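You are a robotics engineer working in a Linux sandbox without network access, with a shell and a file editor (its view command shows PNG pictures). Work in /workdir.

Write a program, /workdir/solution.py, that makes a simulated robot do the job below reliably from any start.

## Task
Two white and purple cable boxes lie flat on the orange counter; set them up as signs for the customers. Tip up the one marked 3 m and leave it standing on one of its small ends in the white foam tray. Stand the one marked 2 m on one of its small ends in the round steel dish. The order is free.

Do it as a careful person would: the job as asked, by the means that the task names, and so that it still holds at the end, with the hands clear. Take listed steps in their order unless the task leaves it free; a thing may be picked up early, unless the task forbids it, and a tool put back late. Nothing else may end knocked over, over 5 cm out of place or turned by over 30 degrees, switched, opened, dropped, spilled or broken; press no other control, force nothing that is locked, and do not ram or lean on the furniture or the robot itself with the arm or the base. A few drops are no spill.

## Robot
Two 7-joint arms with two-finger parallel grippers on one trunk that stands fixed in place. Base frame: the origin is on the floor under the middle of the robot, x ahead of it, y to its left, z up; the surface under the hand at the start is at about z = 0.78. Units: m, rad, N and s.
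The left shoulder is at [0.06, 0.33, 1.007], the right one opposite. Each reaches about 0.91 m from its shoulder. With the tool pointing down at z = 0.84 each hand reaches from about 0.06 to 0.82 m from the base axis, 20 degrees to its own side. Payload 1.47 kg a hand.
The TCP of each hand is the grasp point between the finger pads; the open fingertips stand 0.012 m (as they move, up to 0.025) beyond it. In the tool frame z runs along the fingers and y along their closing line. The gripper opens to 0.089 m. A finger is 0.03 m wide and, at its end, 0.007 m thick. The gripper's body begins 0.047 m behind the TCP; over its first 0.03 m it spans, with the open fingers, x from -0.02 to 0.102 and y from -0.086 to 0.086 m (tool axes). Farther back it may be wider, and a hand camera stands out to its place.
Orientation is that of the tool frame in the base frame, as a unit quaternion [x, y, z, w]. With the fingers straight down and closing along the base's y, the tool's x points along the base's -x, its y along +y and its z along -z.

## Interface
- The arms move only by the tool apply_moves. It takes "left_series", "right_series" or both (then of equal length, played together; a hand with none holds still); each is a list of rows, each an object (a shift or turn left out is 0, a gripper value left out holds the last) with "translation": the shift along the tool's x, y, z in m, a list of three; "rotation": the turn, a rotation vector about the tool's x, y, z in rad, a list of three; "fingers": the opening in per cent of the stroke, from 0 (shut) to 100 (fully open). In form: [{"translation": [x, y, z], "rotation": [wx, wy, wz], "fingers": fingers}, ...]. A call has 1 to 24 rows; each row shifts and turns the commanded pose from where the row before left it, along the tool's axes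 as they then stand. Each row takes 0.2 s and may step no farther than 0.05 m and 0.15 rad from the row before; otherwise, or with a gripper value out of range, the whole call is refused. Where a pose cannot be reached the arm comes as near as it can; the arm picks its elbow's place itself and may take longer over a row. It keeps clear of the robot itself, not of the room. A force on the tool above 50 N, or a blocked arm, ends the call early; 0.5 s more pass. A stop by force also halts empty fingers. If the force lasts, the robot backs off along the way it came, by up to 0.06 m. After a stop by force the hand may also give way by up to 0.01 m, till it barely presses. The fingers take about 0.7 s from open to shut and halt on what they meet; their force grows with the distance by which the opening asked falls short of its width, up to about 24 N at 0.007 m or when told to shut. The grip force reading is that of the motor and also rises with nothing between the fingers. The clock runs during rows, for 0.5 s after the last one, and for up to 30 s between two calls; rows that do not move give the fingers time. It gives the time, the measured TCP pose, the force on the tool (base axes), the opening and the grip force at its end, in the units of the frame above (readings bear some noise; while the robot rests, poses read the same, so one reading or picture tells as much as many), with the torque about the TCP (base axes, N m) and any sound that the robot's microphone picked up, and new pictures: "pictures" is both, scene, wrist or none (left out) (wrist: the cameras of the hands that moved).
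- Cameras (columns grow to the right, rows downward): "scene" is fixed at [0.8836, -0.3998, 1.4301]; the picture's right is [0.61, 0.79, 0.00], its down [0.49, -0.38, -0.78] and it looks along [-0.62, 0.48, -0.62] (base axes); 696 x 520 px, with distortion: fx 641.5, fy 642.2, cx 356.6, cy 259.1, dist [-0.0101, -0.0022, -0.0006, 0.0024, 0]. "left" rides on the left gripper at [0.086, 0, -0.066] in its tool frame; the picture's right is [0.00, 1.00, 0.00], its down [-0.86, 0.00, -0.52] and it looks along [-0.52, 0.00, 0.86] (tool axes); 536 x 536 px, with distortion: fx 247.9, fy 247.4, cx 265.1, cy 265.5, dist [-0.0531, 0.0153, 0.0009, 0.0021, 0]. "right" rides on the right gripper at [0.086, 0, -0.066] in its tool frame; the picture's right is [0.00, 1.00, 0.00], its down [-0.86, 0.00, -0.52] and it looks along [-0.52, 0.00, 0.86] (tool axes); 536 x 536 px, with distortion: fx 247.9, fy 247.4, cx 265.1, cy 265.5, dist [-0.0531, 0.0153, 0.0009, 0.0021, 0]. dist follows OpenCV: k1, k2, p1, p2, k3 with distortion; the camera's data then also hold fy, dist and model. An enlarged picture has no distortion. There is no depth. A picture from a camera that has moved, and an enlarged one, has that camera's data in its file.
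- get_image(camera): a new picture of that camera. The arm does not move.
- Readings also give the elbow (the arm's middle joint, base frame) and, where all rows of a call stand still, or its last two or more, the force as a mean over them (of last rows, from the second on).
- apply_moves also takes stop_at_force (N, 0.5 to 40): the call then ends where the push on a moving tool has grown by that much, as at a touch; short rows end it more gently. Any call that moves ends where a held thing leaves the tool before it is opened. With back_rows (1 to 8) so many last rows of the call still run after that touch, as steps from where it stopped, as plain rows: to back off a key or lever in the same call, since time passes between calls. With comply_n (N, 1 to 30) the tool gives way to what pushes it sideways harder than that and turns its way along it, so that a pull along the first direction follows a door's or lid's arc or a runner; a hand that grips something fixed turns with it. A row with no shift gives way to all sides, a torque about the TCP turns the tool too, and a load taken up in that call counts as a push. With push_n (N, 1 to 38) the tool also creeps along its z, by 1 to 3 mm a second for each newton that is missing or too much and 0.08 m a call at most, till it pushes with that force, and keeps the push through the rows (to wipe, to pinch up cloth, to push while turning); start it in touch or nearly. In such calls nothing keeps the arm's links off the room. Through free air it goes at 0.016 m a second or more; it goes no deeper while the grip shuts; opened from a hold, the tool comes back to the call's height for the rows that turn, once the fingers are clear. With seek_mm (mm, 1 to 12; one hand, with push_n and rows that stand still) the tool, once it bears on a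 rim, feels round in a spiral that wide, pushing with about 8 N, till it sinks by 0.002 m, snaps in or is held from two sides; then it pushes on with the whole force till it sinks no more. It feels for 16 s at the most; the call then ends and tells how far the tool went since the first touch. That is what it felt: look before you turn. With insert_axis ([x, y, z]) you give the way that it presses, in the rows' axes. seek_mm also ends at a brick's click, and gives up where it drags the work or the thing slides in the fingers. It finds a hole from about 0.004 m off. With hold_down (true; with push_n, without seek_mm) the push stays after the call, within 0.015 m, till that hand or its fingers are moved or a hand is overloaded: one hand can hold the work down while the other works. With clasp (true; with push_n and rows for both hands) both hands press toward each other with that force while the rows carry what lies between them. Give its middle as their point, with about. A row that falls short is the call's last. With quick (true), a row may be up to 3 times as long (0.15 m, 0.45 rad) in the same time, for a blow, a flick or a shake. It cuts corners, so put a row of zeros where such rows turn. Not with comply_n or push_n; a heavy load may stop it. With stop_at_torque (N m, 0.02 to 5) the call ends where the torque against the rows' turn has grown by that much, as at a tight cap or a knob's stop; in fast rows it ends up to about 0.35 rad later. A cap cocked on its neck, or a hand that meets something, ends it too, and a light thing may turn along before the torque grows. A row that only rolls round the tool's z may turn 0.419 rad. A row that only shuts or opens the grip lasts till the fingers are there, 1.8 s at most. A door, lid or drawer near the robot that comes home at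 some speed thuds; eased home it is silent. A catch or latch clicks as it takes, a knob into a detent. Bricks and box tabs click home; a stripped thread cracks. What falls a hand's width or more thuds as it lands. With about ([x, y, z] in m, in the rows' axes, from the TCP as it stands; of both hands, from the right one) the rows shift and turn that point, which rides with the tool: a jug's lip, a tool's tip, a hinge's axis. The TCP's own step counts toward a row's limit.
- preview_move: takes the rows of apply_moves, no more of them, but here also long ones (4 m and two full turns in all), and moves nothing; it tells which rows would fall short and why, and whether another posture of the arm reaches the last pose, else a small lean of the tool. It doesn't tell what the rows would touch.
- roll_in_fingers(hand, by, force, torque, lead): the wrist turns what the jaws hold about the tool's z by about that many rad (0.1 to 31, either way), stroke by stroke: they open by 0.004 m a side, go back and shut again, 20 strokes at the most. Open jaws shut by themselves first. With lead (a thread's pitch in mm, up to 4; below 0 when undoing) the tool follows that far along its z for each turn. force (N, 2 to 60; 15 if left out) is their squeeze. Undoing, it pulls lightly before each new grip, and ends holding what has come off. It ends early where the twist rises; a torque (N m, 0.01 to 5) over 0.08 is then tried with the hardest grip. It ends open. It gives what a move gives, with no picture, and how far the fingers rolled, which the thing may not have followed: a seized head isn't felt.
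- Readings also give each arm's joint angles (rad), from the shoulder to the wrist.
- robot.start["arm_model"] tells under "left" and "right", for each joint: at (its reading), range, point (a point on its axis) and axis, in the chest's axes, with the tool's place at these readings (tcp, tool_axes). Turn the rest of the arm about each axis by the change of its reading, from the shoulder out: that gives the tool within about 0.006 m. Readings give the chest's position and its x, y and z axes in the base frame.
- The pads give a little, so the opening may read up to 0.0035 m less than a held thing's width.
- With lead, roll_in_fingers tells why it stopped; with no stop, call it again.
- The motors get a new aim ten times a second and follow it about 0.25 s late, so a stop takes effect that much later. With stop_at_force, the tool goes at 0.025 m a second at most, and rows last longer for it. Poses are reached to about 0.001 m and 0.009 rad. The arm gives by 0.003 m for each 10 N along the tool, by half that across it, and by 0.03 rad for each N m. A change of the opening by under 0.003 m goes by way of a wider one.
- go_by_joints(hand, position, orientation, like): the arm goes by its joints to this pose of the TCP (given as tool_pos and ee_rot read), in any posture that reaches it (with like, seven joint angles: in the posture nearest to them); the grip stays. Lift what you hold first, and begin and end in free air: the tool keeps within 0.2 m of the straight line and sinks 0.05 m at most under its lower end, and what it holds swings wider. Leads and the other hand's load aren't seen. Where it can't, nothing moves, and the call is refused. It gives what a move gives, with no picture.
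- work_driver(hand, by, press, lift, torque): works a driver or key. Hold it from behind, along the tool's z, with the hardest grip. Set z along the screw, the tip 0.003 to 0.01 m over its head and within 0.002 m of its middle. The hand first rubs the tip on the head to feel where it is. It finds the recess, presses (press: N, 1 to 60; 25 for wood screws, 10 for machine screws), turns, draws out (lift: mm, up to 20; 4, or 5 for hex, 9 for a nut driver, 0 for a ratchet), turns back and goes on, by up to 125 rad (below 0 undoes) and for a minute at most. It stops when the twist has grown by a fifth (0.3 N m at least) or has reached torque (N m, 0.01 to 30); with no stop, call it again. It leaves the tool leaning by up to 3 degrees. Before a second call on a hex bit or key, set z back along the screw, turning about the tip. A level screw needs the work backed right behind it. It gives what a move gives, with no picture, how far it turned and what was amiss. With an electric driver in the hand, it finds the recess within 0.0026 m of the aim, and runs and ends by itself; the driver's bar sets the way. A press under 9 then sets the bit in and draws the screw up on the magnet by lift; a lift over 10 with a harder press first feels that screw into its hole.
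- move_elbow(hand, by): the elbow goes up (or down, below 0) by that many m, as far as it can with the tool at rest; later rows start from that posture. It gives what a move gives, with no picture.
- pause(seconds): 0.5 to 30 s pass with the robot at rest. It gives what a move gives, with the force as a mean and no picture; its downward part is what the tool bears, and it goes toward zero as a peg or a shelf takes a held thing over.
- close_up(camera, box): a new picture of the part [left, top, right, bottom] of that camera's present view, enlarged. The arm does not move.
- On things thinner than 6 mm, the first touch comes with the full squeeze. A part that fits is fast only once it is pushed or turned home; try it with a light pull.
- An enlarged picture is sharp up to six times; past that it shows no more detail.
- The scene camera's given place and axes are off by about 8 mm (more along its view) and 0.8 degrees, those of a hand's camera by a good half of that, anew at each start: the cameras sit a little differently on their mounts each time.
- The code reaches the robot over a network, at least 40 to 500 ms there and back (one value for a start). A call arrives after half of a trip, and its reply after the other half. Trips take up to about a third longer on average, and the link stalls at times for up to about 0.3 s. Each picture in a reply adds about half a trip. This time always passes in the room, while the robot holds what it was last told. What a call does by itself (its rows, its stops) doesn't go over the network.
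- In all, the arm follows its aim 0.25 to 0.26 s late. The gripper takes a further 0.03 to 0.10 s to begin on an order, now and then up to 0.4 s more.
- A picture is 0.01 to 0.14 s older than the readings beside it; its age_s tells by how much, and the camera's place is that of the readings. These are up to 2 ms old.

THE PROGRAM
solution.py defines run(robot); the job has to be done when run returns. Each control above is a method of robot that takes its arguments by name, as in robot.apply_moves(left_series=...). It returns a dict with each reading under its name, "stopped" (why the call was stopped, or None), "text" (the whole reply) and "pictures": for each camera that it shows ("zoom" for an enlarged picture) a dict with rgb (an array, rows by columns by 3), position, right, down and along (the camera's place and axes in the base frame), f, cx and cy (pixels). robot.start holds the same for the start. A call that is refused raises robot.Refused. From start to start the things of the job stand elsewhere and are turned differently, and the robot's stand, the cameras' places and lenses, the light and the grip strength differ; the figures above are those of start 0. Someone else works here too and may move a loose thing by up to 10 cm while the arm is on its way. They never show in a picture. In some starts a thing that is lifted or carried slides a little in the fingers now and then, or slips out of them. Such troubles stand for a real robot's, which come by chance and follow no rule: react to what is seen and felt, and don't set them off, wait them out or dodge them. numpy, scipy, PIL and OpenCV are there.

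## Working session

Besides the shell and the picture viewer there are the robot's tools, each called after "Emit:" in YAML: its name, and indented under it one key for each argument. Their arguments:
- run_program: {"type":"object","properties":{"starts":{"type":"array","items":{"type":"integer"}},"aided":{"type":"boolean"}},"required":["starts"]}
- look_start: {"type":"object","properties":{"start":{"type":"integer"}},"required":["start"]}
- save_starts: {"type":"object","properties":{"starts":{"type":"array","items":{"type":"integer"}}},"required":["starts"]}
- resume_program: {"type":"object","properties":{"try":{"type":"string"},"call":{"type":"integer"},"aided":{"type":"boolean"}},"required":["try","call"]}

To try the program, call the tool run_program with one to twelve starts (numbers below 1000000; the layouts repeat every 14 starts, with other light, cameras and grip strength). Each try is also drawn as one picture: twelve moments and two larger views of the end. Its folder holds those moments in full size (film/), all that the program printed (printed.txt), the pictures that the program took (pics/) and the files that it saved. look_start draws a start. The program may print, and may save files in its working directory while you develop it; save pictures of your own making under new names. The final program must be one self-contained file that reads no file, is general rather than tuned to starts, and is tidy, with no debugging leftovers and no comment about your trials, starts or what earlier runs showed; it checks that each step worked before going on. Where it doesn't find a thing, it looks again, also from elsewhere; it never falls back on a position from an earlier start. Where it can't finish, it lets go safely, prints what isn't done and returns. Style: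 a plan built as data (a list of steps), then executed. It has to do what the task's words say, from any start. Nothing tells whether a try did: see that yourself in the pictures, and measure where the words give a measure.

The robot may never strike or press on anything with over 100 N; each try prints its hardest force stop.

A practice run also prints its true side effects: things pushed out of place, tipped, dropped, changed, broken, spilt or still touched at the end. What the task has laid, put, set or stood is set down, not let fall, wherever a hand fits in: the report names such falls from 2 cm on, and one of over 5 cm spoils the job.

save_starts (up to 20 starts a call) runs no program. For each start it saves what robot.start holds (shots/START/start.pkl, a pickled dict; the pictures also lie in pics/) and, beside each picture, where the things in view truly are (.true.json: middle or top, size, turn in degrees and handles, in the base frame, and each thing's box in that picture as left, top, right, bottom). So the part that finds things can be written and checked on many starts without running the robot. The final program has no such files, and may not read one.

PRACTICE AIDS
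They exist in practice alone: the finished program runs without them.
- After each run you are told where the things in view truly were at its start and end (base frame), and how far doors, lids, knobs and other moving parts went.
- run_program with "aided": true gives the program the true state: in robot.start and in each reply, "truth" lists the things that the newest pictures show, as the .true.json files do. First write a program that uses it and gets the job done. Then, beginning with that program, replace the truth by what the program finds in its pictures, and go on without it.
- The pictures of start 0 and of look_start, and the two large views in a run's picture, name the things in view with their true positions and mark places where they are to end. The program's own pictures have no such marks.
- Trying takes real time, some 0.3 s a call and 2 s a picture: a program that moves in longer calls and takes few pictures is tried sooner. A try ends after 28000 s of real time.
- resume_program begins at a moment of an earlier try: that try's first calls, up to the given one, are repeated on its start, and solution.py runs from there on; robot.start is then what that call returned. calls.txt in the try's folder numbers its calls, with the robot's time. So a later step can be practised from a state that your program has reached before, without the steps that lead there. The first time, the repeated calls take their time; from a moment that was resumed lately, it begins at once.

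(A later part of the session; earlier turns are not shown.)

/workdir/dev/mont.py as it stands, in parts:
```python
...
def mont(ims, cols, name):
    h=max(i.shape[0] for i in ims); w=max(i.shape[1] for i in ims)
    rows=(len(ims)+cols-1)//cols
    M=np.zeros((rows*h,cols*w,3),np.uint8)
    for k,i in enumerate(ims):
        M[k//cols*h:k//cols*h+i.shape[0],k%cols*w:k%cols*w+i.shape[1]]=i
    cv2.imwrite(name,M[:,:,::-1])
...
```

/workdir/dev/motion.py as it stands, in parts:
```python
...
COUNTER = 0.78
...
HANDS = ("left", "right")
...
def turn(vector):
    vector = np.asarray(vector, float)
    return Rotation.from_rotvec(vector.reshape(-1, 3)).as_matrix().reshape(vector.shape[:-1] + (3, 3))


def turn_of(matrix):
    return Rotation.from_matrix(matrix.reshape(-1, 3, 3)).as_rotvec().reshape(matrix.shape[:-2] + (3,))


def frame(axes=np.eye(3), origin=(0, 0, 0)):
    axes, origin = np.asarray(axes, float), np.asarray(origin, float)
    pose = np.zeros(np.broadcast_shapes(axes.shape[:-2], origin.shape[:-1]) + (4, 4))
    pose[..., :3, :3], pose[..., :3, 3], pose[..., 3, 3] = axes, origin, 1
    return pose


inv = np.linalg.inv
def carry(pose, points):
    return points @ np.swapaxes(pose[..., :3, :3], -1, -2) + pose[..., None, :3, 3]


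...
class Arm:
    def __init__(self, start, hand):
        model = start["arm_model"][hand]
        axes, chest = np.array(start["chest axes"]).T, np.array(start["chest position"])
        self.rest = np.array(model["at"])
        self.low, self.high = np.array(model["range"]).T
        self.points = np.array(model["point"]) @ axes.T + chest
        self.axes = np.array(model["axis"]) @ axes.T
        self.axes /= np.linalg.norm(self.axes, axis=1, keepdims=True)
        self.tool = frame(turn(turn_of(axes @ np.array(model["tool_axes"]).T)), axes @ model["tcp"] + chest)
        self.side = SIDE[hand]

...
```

Emit:
run_program:
  starts: [2,6,11,12,13,14,15,16]
  aided: true

```text
start 2: the program ran to its end; ended at 129 s after 69 calls; force stops 0; side effects: none; picture: runs/007_start2/film.png
truly, at the start (base frame, m): boxed cable middle [0.439, -0.236, 0.795], turned 110.0 degrees; foam screen tray middle [0.679, 0.131, 0.787], turned -96.0 degrees; boxed cable middle [0.474, -0.044, 0.795], turned 162.0 degrees; steel screw dish middle [0.449, 0.266, 0.792], turned 53.0 degrees; phone middle [0.665, -0.065, 0.784], turned 162.0 degrees; boxed screen guard middle [0.632, -0.345, 0.795], turned -173.0 degrees; phone middle [0.625, -0.35, 0.784], turned 176.0 degrees; stretched pink rubber band middle [0.74, -0.28, 0.787]; pink rubber band middle [0.777, -0.187, 0.781]; rubber-banded phone middle [0.756, -0.286, 0.787], turned -21.0 degrees; stretched green rubber band middle [0.752, -0.298, 0.788]; stretched green rubber band middle [0.772, -0.246, 0.787]; green rubber band middle [0.784, -0.176, 0.784]; pen pot middle [0.65, 0.33, 0.829], turned 90.0 degrees; orange rubber band middle [0.787, -0.145, 0.781]; stretched pink rubber band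 middle [0.732, -0.349, 0.789]
truly, at the end (base frame, m): boxed cable middle [0.68, 0.129, 0.854], turned -100.0 degrees; foam screen tray middle [0.679, 0.131, 0.787], turned -96.0 degrees; boxed cable middle [0.449, 0.265, 0.86], turned -70.0 degrees; steel screw dish middle [0.45, 0.266, 0.792], turned 54.0 degrees; new phone screen middle [0.44, 0.6, 0.781], turned 90.0 degrees
truly, parts that move: tweezers spring leg turns from 0 (shut) to 3 (open) degrees: -0 at the start, -0 to -0 on the way, -0 at the end; glue remover rod turns from 0 (shut) to 360 (open) degrees: 0 at the start, 0 to 0 on the way, 0 at the end

start 6: the program ran to its end; ended at 104 s after 62 calls; force stops 0; side effects: none; picture: runs/007_start6/film.png
truly, at the start (base frame, m): boxed cable middle [0.378, -0.204, 0.795], turned 91.0 degrees; foam screen tray middle [0.61, 0.1, 0.787], turned 84.0 degrees; boxed cable middle [0.457, -0.055, 0.795], turned 89.0 degrees; steel screw dish middle [0.4, 0.147, 0.792], turned 163.0 degrees; pen pot middle [0.6, 0.28, 0.829], turned 90.0 degrees; phone middle [0.615, -0.115, 0.784], turned 162.0 degrees
truly, at the end (base frame, m): boxed cable middle [0.367, -0.254, 0.795], turned 81.0 degrees; foam screen tray middle [0.61, 0.1, 0.787], turned 84.0 degrees; boxed cable middle [0.4, 0.147, 0.86], turned -106.0 degrees; steel screw dish middle [0.4, 0.147, 0.792], turned 163.0 degrees; new phone screen middle [0.39, 0.55, 0.781], turned 90.0 degrees; felt polishing block middle [0.58, -0.545, 0.795], turned 105.0 degrees
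truly, parts that move: tweezers spring leg turns from 0 (shut) to 3 (open) degrees: -0 at the start, -0 to -0 on the way, -0 at the end; glue remover rod turns from 0 (shut) to 360 (open) degrees: 0 at the start, 0 to 0 on the way, 0 at the end; contact cleaner spray button slides from 0 (shut) to 2 (open) mm: -0 at the start, -0 to -0 on the way, -0 at the end

start 11: the program ran to its end; ended at 107 s after 62 calls; force stops 0; side effects: none; picture: runs/007_start11/film.png
truly, at the start (base frame, m): boxed cable middle [0.403, -0.281, 0.795], turned -8.0 degrees; foam screen tray middle [0.61, 0.1, 0.787], turned 84.0 degrees; boxed cable middle [0.406, -0.025, 0.795], turned 41.0 degrees; steel screw dish middle [0.383, 0.296, 0.792], turned 106.0 degrees; phone middle [0.615, -0.115, 0.784], turned 162.0 degrees; boxed screen guard middle [0.582, -0.395, 0.795], turned -173.0 degrees; phone middle [0.575, -0.4, 0.784], turned 176.0 degrees; pen pot middle [0.6, 0.28, 0.829], turned 90.0 degrees; orange rubber band middle [0.737, -0.195, 0.781]; pink rubber band middle [0.727, -0.237, 0.781]; green rubber band middle [0.734, -0.226, 0.784]; steel tweezers middle [0.753, -0.107, 0.781], turned 61.0 degrees; yellow rubber band middle [0.73, -0.253, 0.784]; stretched pink rubber band middle [0.69, -0.33, 0.787]; tweezers spring leg middle [0.755, -0.103, 0.785], turned to -0.0 degrees (shut 0.0, open 3.0); stretched green rubber band middle [0.722, -0.296, 0.787]
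truly, at the end (base frame, m): boxed cable middle [0.611, 0.1, 0.854], turned -82.0 degrees; foam screen tray middle [0.61, 0.1, 0.787], turned 84.0 degrees; boxed cable middle [0.397, 0.296, 0.858], turned -76.0 degrees; steel screw dish middle [0.383, 0.297, 0.792], turned 105.0 degrees; new phone screen middle [0.39, 0.55, 0.781], turned 90.0 degrees; felt polishing block middle [0.58, -0.545, 0.795], turned 105.0 degrees
truly, parts that move: tweezers spring leg turns from 0 (shut) to 3 (open) degrees: -0 at the start, -0 to -0 on the way, -0 at the end; glue remover rod turns from 0 (shut) to 360 (open) degrees: 0 at the start, 0 to 0 on the way, 0 at the end; UV lamp start button slides from 0 (shut) to 2 (open) mm: -0 at the start, -0 to -0 on the way, -0 at the end

start 12: the program ran to its end; ended at 98 s after 57 calls; force stops 0; side effects: none; picture: runs/007_start12/film.png
truly, at the start (base frame, m): boxed cable middle [0.377, -0.176, 0.795], turned 65.0 degrees; foam screen tray middle [0.667, 0.129, 0.787], turned 87.0 degrees; boxed cable middle [0.4, 0.0, 0.795], turned 90.0 degrees; steel screw dish middle [0.418, 0.115, 0.792], turned -172.0 degrees; pen pot middle [0.65, 0.28, 0.829], turned 90.0 degrees; opening pick middle [0.748, 0.21, 0.78], turned 110.0 degrees; opening pick middle [0.757, 0.169, 0.78], turned -120.0 degrees; phone middle [0.665, -0.115, 0.784], turned 162.0 degrees; alcohol bottle cap middle [0.84, 0.214, 0.898], turned -110.0 degrees
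truly, at the end (base frame, m): boxed cable middle [0.668, 0.128, 0.854], turned -85.0 degrees; foam screen tray middle [0.667, 0.129, 0.787], turned 87.0 degrees; boxed cable middle [0.418, 0.114, 0.861], turned -105.0 degrees; steel screw dish middle [0.417, 0.115, 0.792], turned -172.0 degrees; new phone screen middle [0.44, 0.55, 0.781], turned 90.0 degrees
truly, parts that move: tweezers spring leg turns from 0 (shut) to 3 (open) degrees: -0 at the start, -0 to -0 on the way, -0 at the end; glue remover rod turns from 0 (shut) to 360 (open) degrees: 0 at the start, 0 to 0 on the way, 0 at the end

start 13: the program ran to its end; ended at 103 s after 69 calls; force stops 0; side effects: none; picture: runs/007_start13/film.png
truly, at the start (base frame, m): boxed cable middle [0.395, -0.265, 0.795], turned 44.0 degrees; foam screen tray middle [0.629, 0.068, 0.787], turned 6.0 degrees; boxed cable middle [0.401, 0.075, 0.795], turned 12.0 degrees; steel screw dish middle [0.452, 0.232, 0.792], turned 47.0 degrees; phone middle [0.615, -0.115, 0.784], turned 162.0 degrees; boxed screen guard middle [0.582, -0.395, 0.795], turned -173.0 degrees; phone middle [0.575, -0.4, 0.784], turned 176.0 degrees; pen pot middle [0.6, 0.28, 0.829], turned 90.0 degrees; yellow rubber band middle [0.72, -0.251, 0.786]; stretched pink rubber band middle [0.69, -0.33, 0.787]; pink rubber band middle [0.727, -0.237, 0.781]; green rubber band middle [0.734, -0.226, 0.784]; yellow rubber band middle [0.73, -0.253, 0.784]; orange rubber band middle [0.737, -0.195, 0.781]; stretched green rubber band middle [0.722, -0.296, 0.787]; rubber-banded phone middle [0.706, -0.336, 0.787], turned -21.0 degrees
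truly, at the end (base frame, m): boxed cable middle [0.629, 0.067, 0.854], turned -91.0 degrees; foam screen tray middle [0.629, 0.068, 0.787], turned 6.0 degrees; boxed cable middle [0.451, 0.232, 0.859], turned -53.0 degrees; steel screw dish middle [0.452, 0.233, 0.792], turned 48.0 degrees; new phone screen middle [0.39, 0.55, 0.781], turned 90.0 degrees; felt polishing block middle [0.58, -0.545, 0.795], turned 105.0 degrees; UV curing lamp plug middle [0.595, 0.73, 0.826], turned 90.0 degrees
truly, parts that move: tweezers spring leg turns from 0 (shut) to 3 (open) degrees: -0 at the start, -0 to -0 on the way, -0 at the end; glue remover rod turns from 0 (shut) to 360 (open) degrees: 0 at the start, 0 to 0 on the way, 0 at the end; UV lamp start button slides from 0 (shut) to 2 (open) mm: -0 at the start, -0 to -0 on the way, -0 at the end

start 14: the program ran to its end; ended at 114 s after 62 calls; force stops 0; side effects: none; picture: runs/007_start14/film.png
truly, at the start (base frame, m): boxed cable middle [0.392, -0.186, 0.795], turned 55.0 degrees; foam screen tray middle [0.61, 0.1, 0.787], turned 84.0 degrees; boxed cable middle [0.408, -0.003, 0.795], turned 82.0 degrees; steel screw dish middle [0.436, 0.185, 0.792], turned 76.0 degrees; phone middle [0.615, -0.115, 0.784], turned 162.0 degrees; pen pot middle [0.6, 0.28, 0.829], turned 90.0 degrees; boxed screen guard middle [0.582, -0.395, 0.795], turned -173.0 degrees; phone middle [0.575, -0.4, 0.784], turned 176.0 degrees; stretched pink rubber band middle [0.69, -0.33, 0.787]; yellow rubber band middle [0.72, -0.251, 0.786]; pink rubber band middle [0.727, -0.237, 0.781]; rubber-banded phone middle [0.706, -0.336, 0.787], turned -21.0 degrees; stretched green rubber band middle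 [0.722, -0.296, 0.787]; stretched green rubber band middle [0.702, -0.348, 0.788]; green rubber band middle [0.734, -0.226, 0.784]; orange rubber band middle [0.737, -0.195, 0.781]
truly, at the end (base frame, m): boxed cable middle [0.61, 0.099, 0.854], turned -95.0 degrees; foam screen tray middle [0.61, 0.1, 0.787], turned 84.0 degrees; boxed cable middle [0.361, 0.277, 0.795], turned 152.0 degrees; steel screw dish middle [0.435, 0.184, 0.792], turned 76.0 degrees; new phone screen middle [0.39, 0.55, 0.781], turned 90.0 degrees; felt polishing block middle [0.58, -0.545, 0.795], turned 105.0 degrees; UV curing lamp plug middle [0.595, 0.73, 0.826], turned 90.0 degrees
truly, parts that move: tweezers spring leg turns from 0 (shut) to 3 (open) degrees: -0 at the start, -0 to -0 on the way, -0 at the end; glue remover rod turns from 0 (shut) to 360 (open) degrees: 0 at the start, 0 to 0 on the way, 0 at the end

start 15: the program ran to its end; ended at 124 s after 62 calls; force stops 0; side effects: none; picture: runs/007_start15/film.png
truly, at the start (base frame, m): boxed cable middle [0.532, -0.089, 0.795], turned -20.0 degrees; foam screen tray middle [0.66, 0.15, 0.787], turned 84.0 degrees; boxed cable middle [0.373, -0.161, 0.795], turned 65.0 degrees; steel screw dish middle [0.462, 0.382, 0.792], turned 175.0 degrees; pen pot middle [0.65, 0.33, 0.829], turned 90.0 degrees; phone middle [0.665, -0.065, 0.784], turned 162.0 degrees; boxed screen guard middle [0.632, -0.345, 0.795], turned -173.0 degrees; phone middle [0.625, -0.35, 0.784], turned 176.0 degrees; stretched pink rubber band middle [0.74, -0.28, 0.787]; opening pick middle [0.748, 0.259, 0.78], turned 110.0 degrees; opening pick middle [0.757, 0.219, 0.78], turned -120.0 degrees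; pink rubber band middle [0.777, -0.187, 0.781]; green rubber band middle [0.784, -0.177, 0.784]; orange rubber band middle [0.787, -0.145, 0.781]; yellow rubber band middle [0.78, -0.203, 0.784]; stretched green rubber band middle [0.772, -0.246, 0.787]
truly, at the end (base frame, m): boxed cable middle [0.661, 0.15, 0.854], turned -87.0 degrees; foam screen tray middle [0.66, 0.15, 0.787], turned 84.0 degrees; boxed cable middle [0.463, 0.383, 0.859], turned -131.0 degrees; steel screw dish middle [0.463, 0.383, 0.792], turned 176.0 degrees; new phone screen middle [0.44, 0.6, 0.781], turned 90.0 degrees
truly, parts that move: tweezers spring leg turns from 0 (shut) to 3 (open) degrees: -0 at the start, -0 to -0 on the way, -0 at the end; glue remover rod turns from 0 (shut) to 360 (open) degrees: 0 at the start, 0 to 0 on the way, 0 at the end; UV lamp start button slides from 0 (shut) to 2 (open) mm: -0 at the start, -0 to -0 on the way, -0 at the end

start 16: the program ran to its end; ended at 28 s after 9 calls; force stops 0; side effects: none; picture: runs/007_start16/film.png
truly, at the start (base frame, m): boxed cable middle [0.439, -0.236, 0.795], turned 110.0 degrees; foam screen tray middle [0.679, 0.131, 0.787], turned -96.0 degrees; boxed cable middle [0.474, -0.044, 0.795], turned 162.0 degrees; steel screw dish middle [0.449, 0.266, 0.792], turned 53.0 degrees; pen pot middle [0.65, 0.33, 0.829], turned 90.0 degrees; phone middle [0.665, -0.065, 0.784], turned 162.0 degrees; boxed screen guard middle [0.632, -0.345, 0.795], turned -173.0 degrees; phone middle [0.625, -0.35, 0.784], turned 176.0 degrees; opening pick middle [0.748, 0.259, 0.78], turned 110.0 degrees; opening pick middle [0.757, 0.219, 0.78], turned -120.0 degrees; stretched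 pink rubber band middle [0.74, -0.28, 0.787]; pink rubber band middle [0.777, -0.187, 0.781]; yellow rubber band middle [0.78, -0.203, 0.784]; stretched green rubber band middle [0.772, -0.246, 0.787]; green rubber band middle [0.784, -0.177, 0.784]; rubber-banded phone middle [0.756, -0.287, 0.787], turned -21.0 degrees
truly, at the end (base frame, m): boxed cable middle [0.398, -0.311, 0.795], turned 104.0 degrees; foam screen tray middle [0.679, 0.131, 0.787], turned -96.0 degrees; boxed cable middle [0.474, -0.044, 0.795], turned 162.0 degrees; steel screw dish middle [0.449, 0.266, 0.792], turned 53.0 degrees; new phone screen middle [0.44, 0.6, 0.781], turned 90.0 degrees
```

```bash
cd /workdir; for d in runs/007_start*; do echo $d; grep '##' $d/out.txt | cut -c3-150; done
```

```text
runs/007_start11
 MOVED
 grasp tray 20.3
 5 t 1.6 moved 0.029 [16. -0. 27.] tilt 0 d 0 [0.809, 0.839] 0.0698 20.9 
 grasp dish 21.2
 5 t 0.8 moved 0.029 [15.  0. 28.] tilt 1 d 1 [0.808, 0.839] 0.0699 21.0 
runs/007_start12
 grasp tray 27.6
 5 t 1.0 moved 0.030 [24. -0. 22.] tilt 1 d 1 [0.809, 0.84] 0.0699 27.4 
 grasp dish 27.1
 5 t 0.9 moved 0.029 [20.  1. 26.] tilt 0 d 0 [0.808, 0.84] 0.0702 27.3 
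runs/007_start13
 grasp tray 20.2
 5 t 0.8 moved 0.029 [15. -0. 29.] tilt 1 d 1 [0.808, 0.84] 0.0699 20.5 
 grasp dish 20.5
 5 t 0.8 moved 0.029 [15.  0. 28.] tilt 0 d 0 [0.808, 0.839] 0.0698 21.1 
 7 t 1.8 moved 0.036 [-1.  1. 55.] tilt 0 d -6 [0.78, 0.81] 0.0591 0.0 
 9 t 2.8 moved 0.039 [ 1.  2. 57.] tilt 0 d -13 [0.78, 0.81] 0.0002 16.9 the held thing left the tool; the comman
 grasp dish 21.2
 5 t 0.8 moved 0.030 [14. -0. 31.] tilt 5 d 5 [0.798, 0.841] 0.07 21.2 
runs/007_start14
 MOVED
 grasp tray 28.0
 5 t 1.0 moved 0.041 [19. -1. 28.] tilt 3 d 3 [0.815, 0.852] 0.0698 28.1 
 19 t 10.9 moved 0.211 [19.  0. 32.] tilt 51 d 6 [0.82, 0.948] 0.0698 27.9 
 grasp dish 27.5
 5 t 0.8 moved 0.031 [16.  0. 27.] tilt 0 d 0 [0.811, 0.842] 0.0701 27.6 
 7 t 1.8 moved 0.039 [15. -0. 30.] tilt 10 d 4 [0.795, 0.849] 0.0701 27.6 
runs/007_start15
 MOVED
 grasp tray 28.0
 5 t 1.3 moved 0.029 [15. -0. 29.] tilt 1 d 1 [0.808, 0.839] 0.07 27.6 
 grasp dish 28.3
 5 t 1.3 moved 0.029 [22.  0. 23.] tilt 0 d 0 [0.808, 0.84] 0.0701 27.7 
runs/007_start16
 MOVED
 crash Refused('it found no way there; nothing moved')
runs/007_start2
 grasp tray 27.8
 5 t 1.0 moved 0.034 [22. -0. 20.] tilt 0 d 0 [0.813, 0.844] 0.0702 27.4 
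 7 t 2.3 moved 0.071 [21.  0. 22.] tilt 8 d 2 [0.831, 0.881] 0.0702 28.3 
 11 t 4.9 moved 0.125 [21. -0. 26.] tilt 25 d 6 [0.822, 0.907] 0.0702 28.1 
 grasp dish 27.7
 5 t 1.7 moved 0.033 [-7. 24. 52.] tilt 0 d 0 [0.78, 0.81] 0.0001 22.3 
 7 t 3.0 moved 0.038 [-6. 27. 49.] tilt 0 d -6 [0.78, 0.81] 0.0001 22.1 
 9 t 4.3 moved 0.053 [-12.  30.  45.] tilt 0 d -13 [0.78, 0.81] 0.0001 20.6  the held thing left the tool; the comma
 grasp dish 27.9
 5 t 1.0 moved 0.026 [15.  0. 29.] tilt 0 d 0 [0.806, 0.837] 0.07 27.6 
 29 t 16.6 moved 0.298 [18. -0. 34.] tilt 78 d 1 [0.814, 0.958] 0.07 27.7 
runs/007_start6
 MOVED
 grasp tray 22.7
 5 t 0.8 moved 0.002 [ -8.   1. 172.] tilt 0 d 0 [0.78, 0.81] 0.0003 22.7 
 7 t 2.4 moved 0.135 [-1. 16. 49.] tilt 0 d -6 [0.78, 0.81] 0.0003 21.7 
 9 t 3.5 moved 0.155 [-2. 49. 55.] tilt 0 d -13 [0.78, 0.81] 0.0003 22.0 
 11 t 4.5 moved 0.178 [14. 81. 69.] tilt 0 d -19 [0.78, 0.81] 0.0003 22.7 
 13 t 5.7 moved 0.206 [-56. -85.  65.] tilt 0 d -26 [0.78, 0.81] 0.0003 23.1 
 15 t 6.8 moved 0.236 [-52. -42.  79.] tilt 0 d -32 [0.78, 0.81] 0.0003 22.3 
 17 t 7.9 moved 0.264 [-30.  -1. 101.] tilt 0 d -39 [0.78, 0.81] 0.0003 22.4 
 19 t 9.1 moved 0.292 [ 11.  28. 123.] tilt 0 d -45 [0.78, 0.81] 0.0003 22.7 
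 21 t 10.1 moved 0.323 [ 58.  46. 116.] tilt 0 d -51 [0.78, 0.81] 0.0003 22.6 
 23 t 11.1 moved 0.349 [105.  45.  98.] tilt 0 d -58 [0.78, 0.81] 0.0003 22.8 
 25 t 12.1 moved 0.379 [151.  32.  68.] tilt 0 d -64 [0.78, 0.81] 0.0003 22.8 
 27 t 13.1 moved 0.405 [177.  -0.  28.] tilt 0 d -71 [0.78, 0.81] 0.0003 23.0 
 29 t 14.1 moved 0.434 [188. -44. -12.] tilt 0 d -77 [0.78, 0.81] 0.0003 23.0 
 31 t 15.1 moved 0.464 [195. -99. -33.] tilt 0 d -84 [0.78, 0.81] 0.0003 22.9 
 33 t 16.3 moved 0.493 [ 191. -158.  -42.] tilt 0 d -90 [0.78, 0.81] 0.0003 22.8 
 grasp dish 27.1
 5 t 0.8 moved 0.030 [ 5.  0. 37.] tilt 11 d 11 [0.781, 0.838] 0.0706 0.1 
 7 t 1.8 moved 0.037 [ 3. -0. 40.] tilt 13 d 7 [0.78, 0.84] 0.0698 27.6 
 17 t 6.8 moved 0.124 [ 3. -1. 42.] tilt 46 d 7 [0.805, 0.927] 0.0698 27.1 
```

```bash
cd /workdir; tail -8 runs/007_start11/out.txt | cut -c1-200; echo; tail -8 runs/007_start14/out.txt | cut -c1-200; echo; sed -n 3,12p runs/007_start6/out.txt | cut -c1-330; echo; tail -6 runs/007_start16/out.txt | cut -c1-200
```

```text
96 r carry 1  gap 0.0699  ['boxed [0.385, 0.295, 0.901] y-79.0 t90 loc[15. -1. 28.]']
97 r fix 1  gap 0.0699  ['boxed [0.382, 0.296, 0.889] y-79.0 t90 loc[16.  0. 28.]']
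99 r touch 15 stopped in row 10 (right hand): the force on the tool change gap 0.0699  ['boxed [0.383, 0.297, 0.86] y-79.0 t90 loc[15. -1. 27.]', 'steel [0.383, 0.297, 0.792] y105.0 t0 loc[66. -0. 73.
100 r open  gap 0.0779  ['boxed [0.383, 0.297, 0.86] y-79.0 t91 loc[16.  1. 27.]']
101 r open  gap 0.0887  
102 r leave 20  gap 0.0887 {'right hand out of reach, approached as far as the arm can': 'row 3 (row 3: the arm would meet the other arm; short by 0.02 m and 0.0 rad)'} 
103 r up 68  gap 0.0887 {'right hand out of reach, approached as far as the arm can': 'row 1 (row 1: the arm would meet the other arm; short by 0.032 m and 0.0 rad)'} 
107 r jump 0.03  gap 0.0887  ['boxed [0.397, 0.296, 0.858] y-76.0 t78 loc']

103 l carry 1  gap 0.0701  ['boxed [0.439, 0.185, 0.9] y-68.0 t94 loc[15. -1. 30.]']
104 l fix 1  gap 0.0701  ['boxed [0.436, 0.186, 0.891] y-68.0 t89 loc[14. -0. 30.]']
106 l touch 15 stopped in row 10 (left hand): the force on the tool changed gap 0.0701  ['boxed [0.436, 0.184, 0.86] y-68.0 t90 loc[15. -0. 31.]', 'steel [0.436, 0.184, 0.792] y76.0 t0 loc[62. -1. 79.
108 l open  gap 0.0781  ['boxed [0.435, 0.184, 0.861] y-68.0 t90 loc[15.  0. 29.]']
108 l open  gap 0.089  
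110 l leave 1  gap 0.089  
110 l up 2  gap 0.089  
114 l jump 0.02  gap 0.089  ['boxed [0.361, 0.277, 0.795] y152.0 t180 loc', 'steel [0.435, 0.184, 0.792] y76.0 t0 loc']

13 l high 0.19  gap 0.0886  ['phone [0.575, -0.4, 0.784] y176.0 t0 loc']
14 l pre 1  gap 0.0886  ['boxed [0.367, -0.243, 0.795] y91.0 t0 loc[10. 39. 70.]']
## MOVED
18 l up 1  gap 0.0886  ['boxed [0.36, -0.266, 0.795] y89.0 t0 loc']
23 l jump 0.01  gap 0.0886  
30 l high 0.16  gap 0.0886  
31 l pre 103  gap 0.0886 {'left hand out of reach, approached as far as the arm can': 'row 2 (row 2: the arm would meet the other arm; short by 0.013 m and 0.0 rad)'} 
34 l down 152  gap 0.0886 {'left hand out of reach, approached as far as the arm can': 'row 1 (row 1: the arm would meet the other arm; short by 0.032 m and 0.0 rad)'} 
36 l shut  gap 0.0003  
## grasp tray 22.7

15 l high 0.22  gap 0.0888  
17 l pre 2  gap 0.0888  ['boxed [0.41, -0.29, 0.795] y104.0 t0 loc[-20.  42.  52.]']
## MOVED
21 l up 2  gap 0.0888  ['boxed [0.398, -0.311, 0.795] y104.0 t0 loc']
27 l jump 0.03  gap 0.0888  
## crash Refused('it found no way there; nothing moved')
```

```bash
cd /workdir; cat > dev/vision.py <<'E'
from motion import *
from scipy.optimize import least_squares
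from functools import cached_property


def corners(low, high):
    return np.array(list(itertools.product(*zip(low, high))), float)


class View:
    """A picture from a hand's camera, free of distortion, with the camera's pose."""

    def __init__(self, picture, hand, tool, gap, mounts):
        self.hand, self.tool, self.gap, self.mounts = hand, tool, gap, mounts
        axes = np.column_stack([picture[name] for name in ("right", "down", "along")])
        self.given = frame(turn(turn_of(axes)), picture["position"])
        self.lens = np.array([[picture["f"], 0, picture["cx"]],
                              [0, picture.get("fy", picture["f"]), picture["cy"]], [0, 0, 1]])
        self.rgb = cv2.undistort(picture["rgb"], self.lens, np.array(picture.get("dist", np.zeros(5)), float))
        self.size = self.rgb.shape[1::-1]

    @property
    def pose(self):
        return self.given @ self.mounts[self.hand]

    def project(self, points):
        pose = self.pose
        local = (points - pose[:3, 3]) @ (pose[:3, :3] @ self.lens.T)
        return np.where(local[..., 2:] > 0.005, local[..., :2] / np.maximum(local[..., 2:], 0.005), -1e4)

    def sample(self, image, pixels):
        flat = np.clip(pixels, -9, 9999).astype(np.float32).reshape(-1, 2)
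        rows = np.resize(flat, (-(-len(flat) // 512), 512, 2))
        values = cv2.remap(image, rows, None, cv2.INTER_LINEAR)
        return values.reshape((-1,) + image.shape[2:])[:len(flat)].reshape(pixels.shape[:-1] + image.shape[2:])

    def cover(self, solids, spare):
        """Mask of the pixels that convex solids (their corners) take up, grown by some pixels."""
        mask = np.zeros(self.size[::-1], np.uint8)
        for solid in solids:
            pixels = self.project(solid)
            pixels = pixels[pixels[:, 0] > -1e4]
            if len(pixels) > 2:
                cv2.fillConvexPoly(mask, cv2.convexHull(np.rint(pixels).astype(np.int32)), 1)
        return cv2.dilate(mask, cv2.getStructuringElement(cv2.MORPH_ELLIPSE, (2 * spare + 1,) * 2)) > 0

    def clear_of_hand(self, spare):
        half = self.gap / 2
        finger = corners((-0.016, half, -0.04), (0.016, half + 0.012, 0.016 + (0.089 - self.gap) / 5))
        knuckle = np.vstack([corners((-0.012, half - 0.004, -0.045), (0.016, half + 0.02, -0.02)),
                             corners((-0.012, 0.04, -0.085), (0.012, half + 0.044, -0.055))])
        body = corners((-0.023, -0.052, -0.075), (0.023, 0.052, -0.045))
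        solids = [finger, knuckle, finger * (1, -1, 1), knuckle * (1, -1, 1), body]
        clear = ~self.cover([carry(self.tool, solid) for solid in solids], spare)
        clear[:3] = clear[-3:] = clear[:, :3] = clear[:, -3:] = False
        return clear.astype(np.float32)


def plan_grid(low, high, cell, height):
    x, y = np.meshgrid(np.arange(low[0], high[0], cell), np.arange(low[1], high[1], cell), indexing="ij")
    return np.stack([x, y, np.full_like(x, height)], -1)


def calibrate(views, mounts):
    """Finds how the cameras sit on their mounts: rays to the same feature have to meet."""
    cell = 0.001
    grid = plan_grid((0.25, -0.6), (0.9, 0.6), cell, COUNTER + 0.015)
    sift, found = cv2.SIFT_create(1500, contrastThreshold=0.02), []
    for view in views:
        pixels = view.project(grid)
        grey = view.sample(view.rgb[..., 1], pixels)
        near = np.linalg.norm(grid - view.pose[:3, 3], axis=2) < 0.55
        usable = cv2.erode(((view.sample(view.clear_of_hand(18), pixels) > 0.99) & near).astype(np.uint8), np.ones((9, 9)))
        keys, codes = sift.detectAndCompute(grey, usable)
        spots = grid[0, 0] + cell * np.array([(key.pt[1], key.pt[0], 0) for key in keys]).reshape(-1, 3)
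        found.append((spots, carry(inv(view.pose), spots), codes))
    index, rays = [], []
    for a, b in itertools.combinations(range(len(views)), 2):
        if min(len(found[a][0]), len(found[b][0])) < 2:
            continue
        for best, second in cv2.BFMatcher().knnMatch(found[a][2], found[b][2], k=2):
            i, j = best.queryIdx, best.trainIdx
            if best.distance < 0.75 * second.distance and np.linalg.norm(found[a][0][i] - found[b][0][j]) < 0.05:
                index.append((a, b))
                rays.append((found[a][1][i], found[b][1][j]))
    index, rays = np.array(index), np.array(rays)
    given = np.array([view.given for view in views])
    owner = [HANDS.index(view.hand) for view in views]
    scale = np.tile([0.004] * 3 + [0.008] * 3, 2)

    def offsets(x):
        x = (x * scale).reshape(2, 6)
        return frame(turn(x[:, 3:]), x[:, :3])

    def gaps(x):
        poses = (given @ offsets(x)[owner])[index]
        world = (poses[..., :3, :3] @ rays[..., None])[..., 0]
        normal = np.cross(world[:, 0], world[:, 1])
        return np.sum(normal * (poses[:, 1, :3, 3] - poses[:, 0, :3, 3]), 1) / np.linalg.norm(normal, axis=1)

    x = np.zeros(12)
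    for noise in (0.004, 0.001, 0.0004):
        r = least_squares(lambda x: np.r_[gaps(x) / noise, 0.5 * x], x, loss="cauchy")
        x = r.x
    mounts.update(zip(HANDS, offsets(x)))
    sd = np.sqrt(np.diag(inv(r.jac.T @ r.jac))) * scale
    return x * scale, sd, len(index), np.median(np.abs(gaps(x))), np.mean(np.abs(gaps(x)) < 0.001)
E
cat > dev/data.py <<'E'
import pickle,glob,re
from vision import *
np.set_printoptions(precision=2,suppress=True,linewidth=170)
def tool_of(r,h): return frame(Rotation.from_quat(r[h+'_ee_rot']).as_matrix(),r[h+'_tool_pos'])
def load(path):
    L=pickle.load(open(path+'/log.pkl','rb')); mounts={h:np.eye(4) for h in HANDS}; out=[]
    for tag,k,r in L:
        for h in HANDS:
            if h in r.get('pictures',{}) and h+'_ee_rot' in r:
                v=View(r['pictures'][h],h,tool_of(r,h),r[h+'_finger_gap'],mounts); v.tag=tag.split(':')[0]; v.truth=r.get('truth'); v.t=r['t']; out.append(v)
    return out,mounts
RUNS=sorted(glob.glob('/workdir/runs/00[45]_start*'),key=lambda p:int(p.split('start')[1]))
E
cat > dev/t3.py <<'E'
import sys,time; sys.path.insert(0,'/workdir/dev')
from data import *; from mont import mont
for p in RUNS:
    V,m=load(p); S=[v for v in V if v.tag in('start','survey')]
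    t0=time.time(); x,sd,n,med,inl=calibrate(S,m)
    print(p[-8:],x*1000,n,f'{med*1000:.2f} {inl:.2f} {time.time()-t0:.1f}s')
print(sd*1000)
ims=[]
V,m=load(RUNS[0]); calibrate([v for v in V if v.tag in('start','survey')],m)
for v in V[1:8]+[v for v in V if v.tag=='hover'][1:2]:
    im=v.rgb.copy(); c=v.clear_of_hand(0); im[cv2.Canny((c*255).astype('u1'),50,100)>0]=(0,255,0); ims.append(cv2.resize(im,None,fx=.8,fy=.8))
mont(ims,4,'dev/log.png')
L=dict(pickle.load(open('runs/002_start0/log.pkl','rb'))); print(L['look_left2'].keys(), L['look_left2']['pictures']['right']['right'].tolist(),L['box1']['pictures']['right']['right'].tolist())
E
python3 dev/t3.py
```

```text
4_start0 [ -3.1    0.02  -6.17  -6.21  -1.72  -2.69  -4.24   1.04  -8.09   4.07   4.59 -11.1 ] 1470 0.26 0.87 2.9s
4_start1 [  1.56   5.03  -2.13  -1.44  -1.59  -9.72   3.3   -1.49  -8.82  -9.31   2.04 -10.63] 1124 0.30 0.85 3.2s
4_start2 [  0.85   2.05   7.54  -0.41   2.91 -10.59  -2.72   5.25  -0.04  -5.78  -8.25   1.56] 1388 0.22 0.89 3.1s
5_start3 [-4.85 -2.45 -6.19 -3.26 -1.66 -1.6   1.19 -0.2  -0.33 -4.67  5.25 -9.73] 1780 0.27 0.84 2.6s
5_start4 [ -1.2   -3.74  -7.34   5.69   3.47  -1.7    2.62   1.52  -4.45 -13.09   5.77   4.22] 1277 0.34 0.84 3.1s
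5_start5 [  0.75  -3.66  12.88   6.71  -0.3    1.41   0.08   2.27 -15.18  -3.28  -1.18  -1.48] 1184 0.32 0.80 2.6s
5_start6 [ -0.54  -0.01   4.64   4.1    4.16   0.4   -3.44  -3.01 -10.29   1.99  -0.37  -1.77] 1260 0.27 0.84 2.5s
5_start7 [ -4.97   0.48  -4.59  -4.1    0.03 -13.45   4.83   1.66   2.95   9.27   6.25  -4.96] 1330 0.27 0.86 3.1s
5_start8 [ 0.97  5.67 -5.78 13.67 -4.44  5.19 -0.49  1.82  7.65 -6.42  7.2  -2.66] 1485 0.27 0.85 2.9s
5_start9 [ 0.2   2.33  0.13  2.63 -6.1  -3.36 -2.48  3.73  0.74 -8.03  2.17 -9.82] 1652 0.27 0.89 2.7s
_start10 [-0.15  2.22 -1.53 -5.6  -2.91 -0.64 -2.09 -2.14  2.25 -1.05  2.5   8.64] 1203 0.28 0.86 2.5s
[0.18 0.19 0.19 0.58 0.49 0.26 0.16 0.16 0.17 0.47 0.46 0.31]
dict_keys(['stopped', 'text', 'taken', 'truth', 'pictures']) [-0.9517, 0.2846, 0.1151] [0.004, 1.0, -0.003]
```

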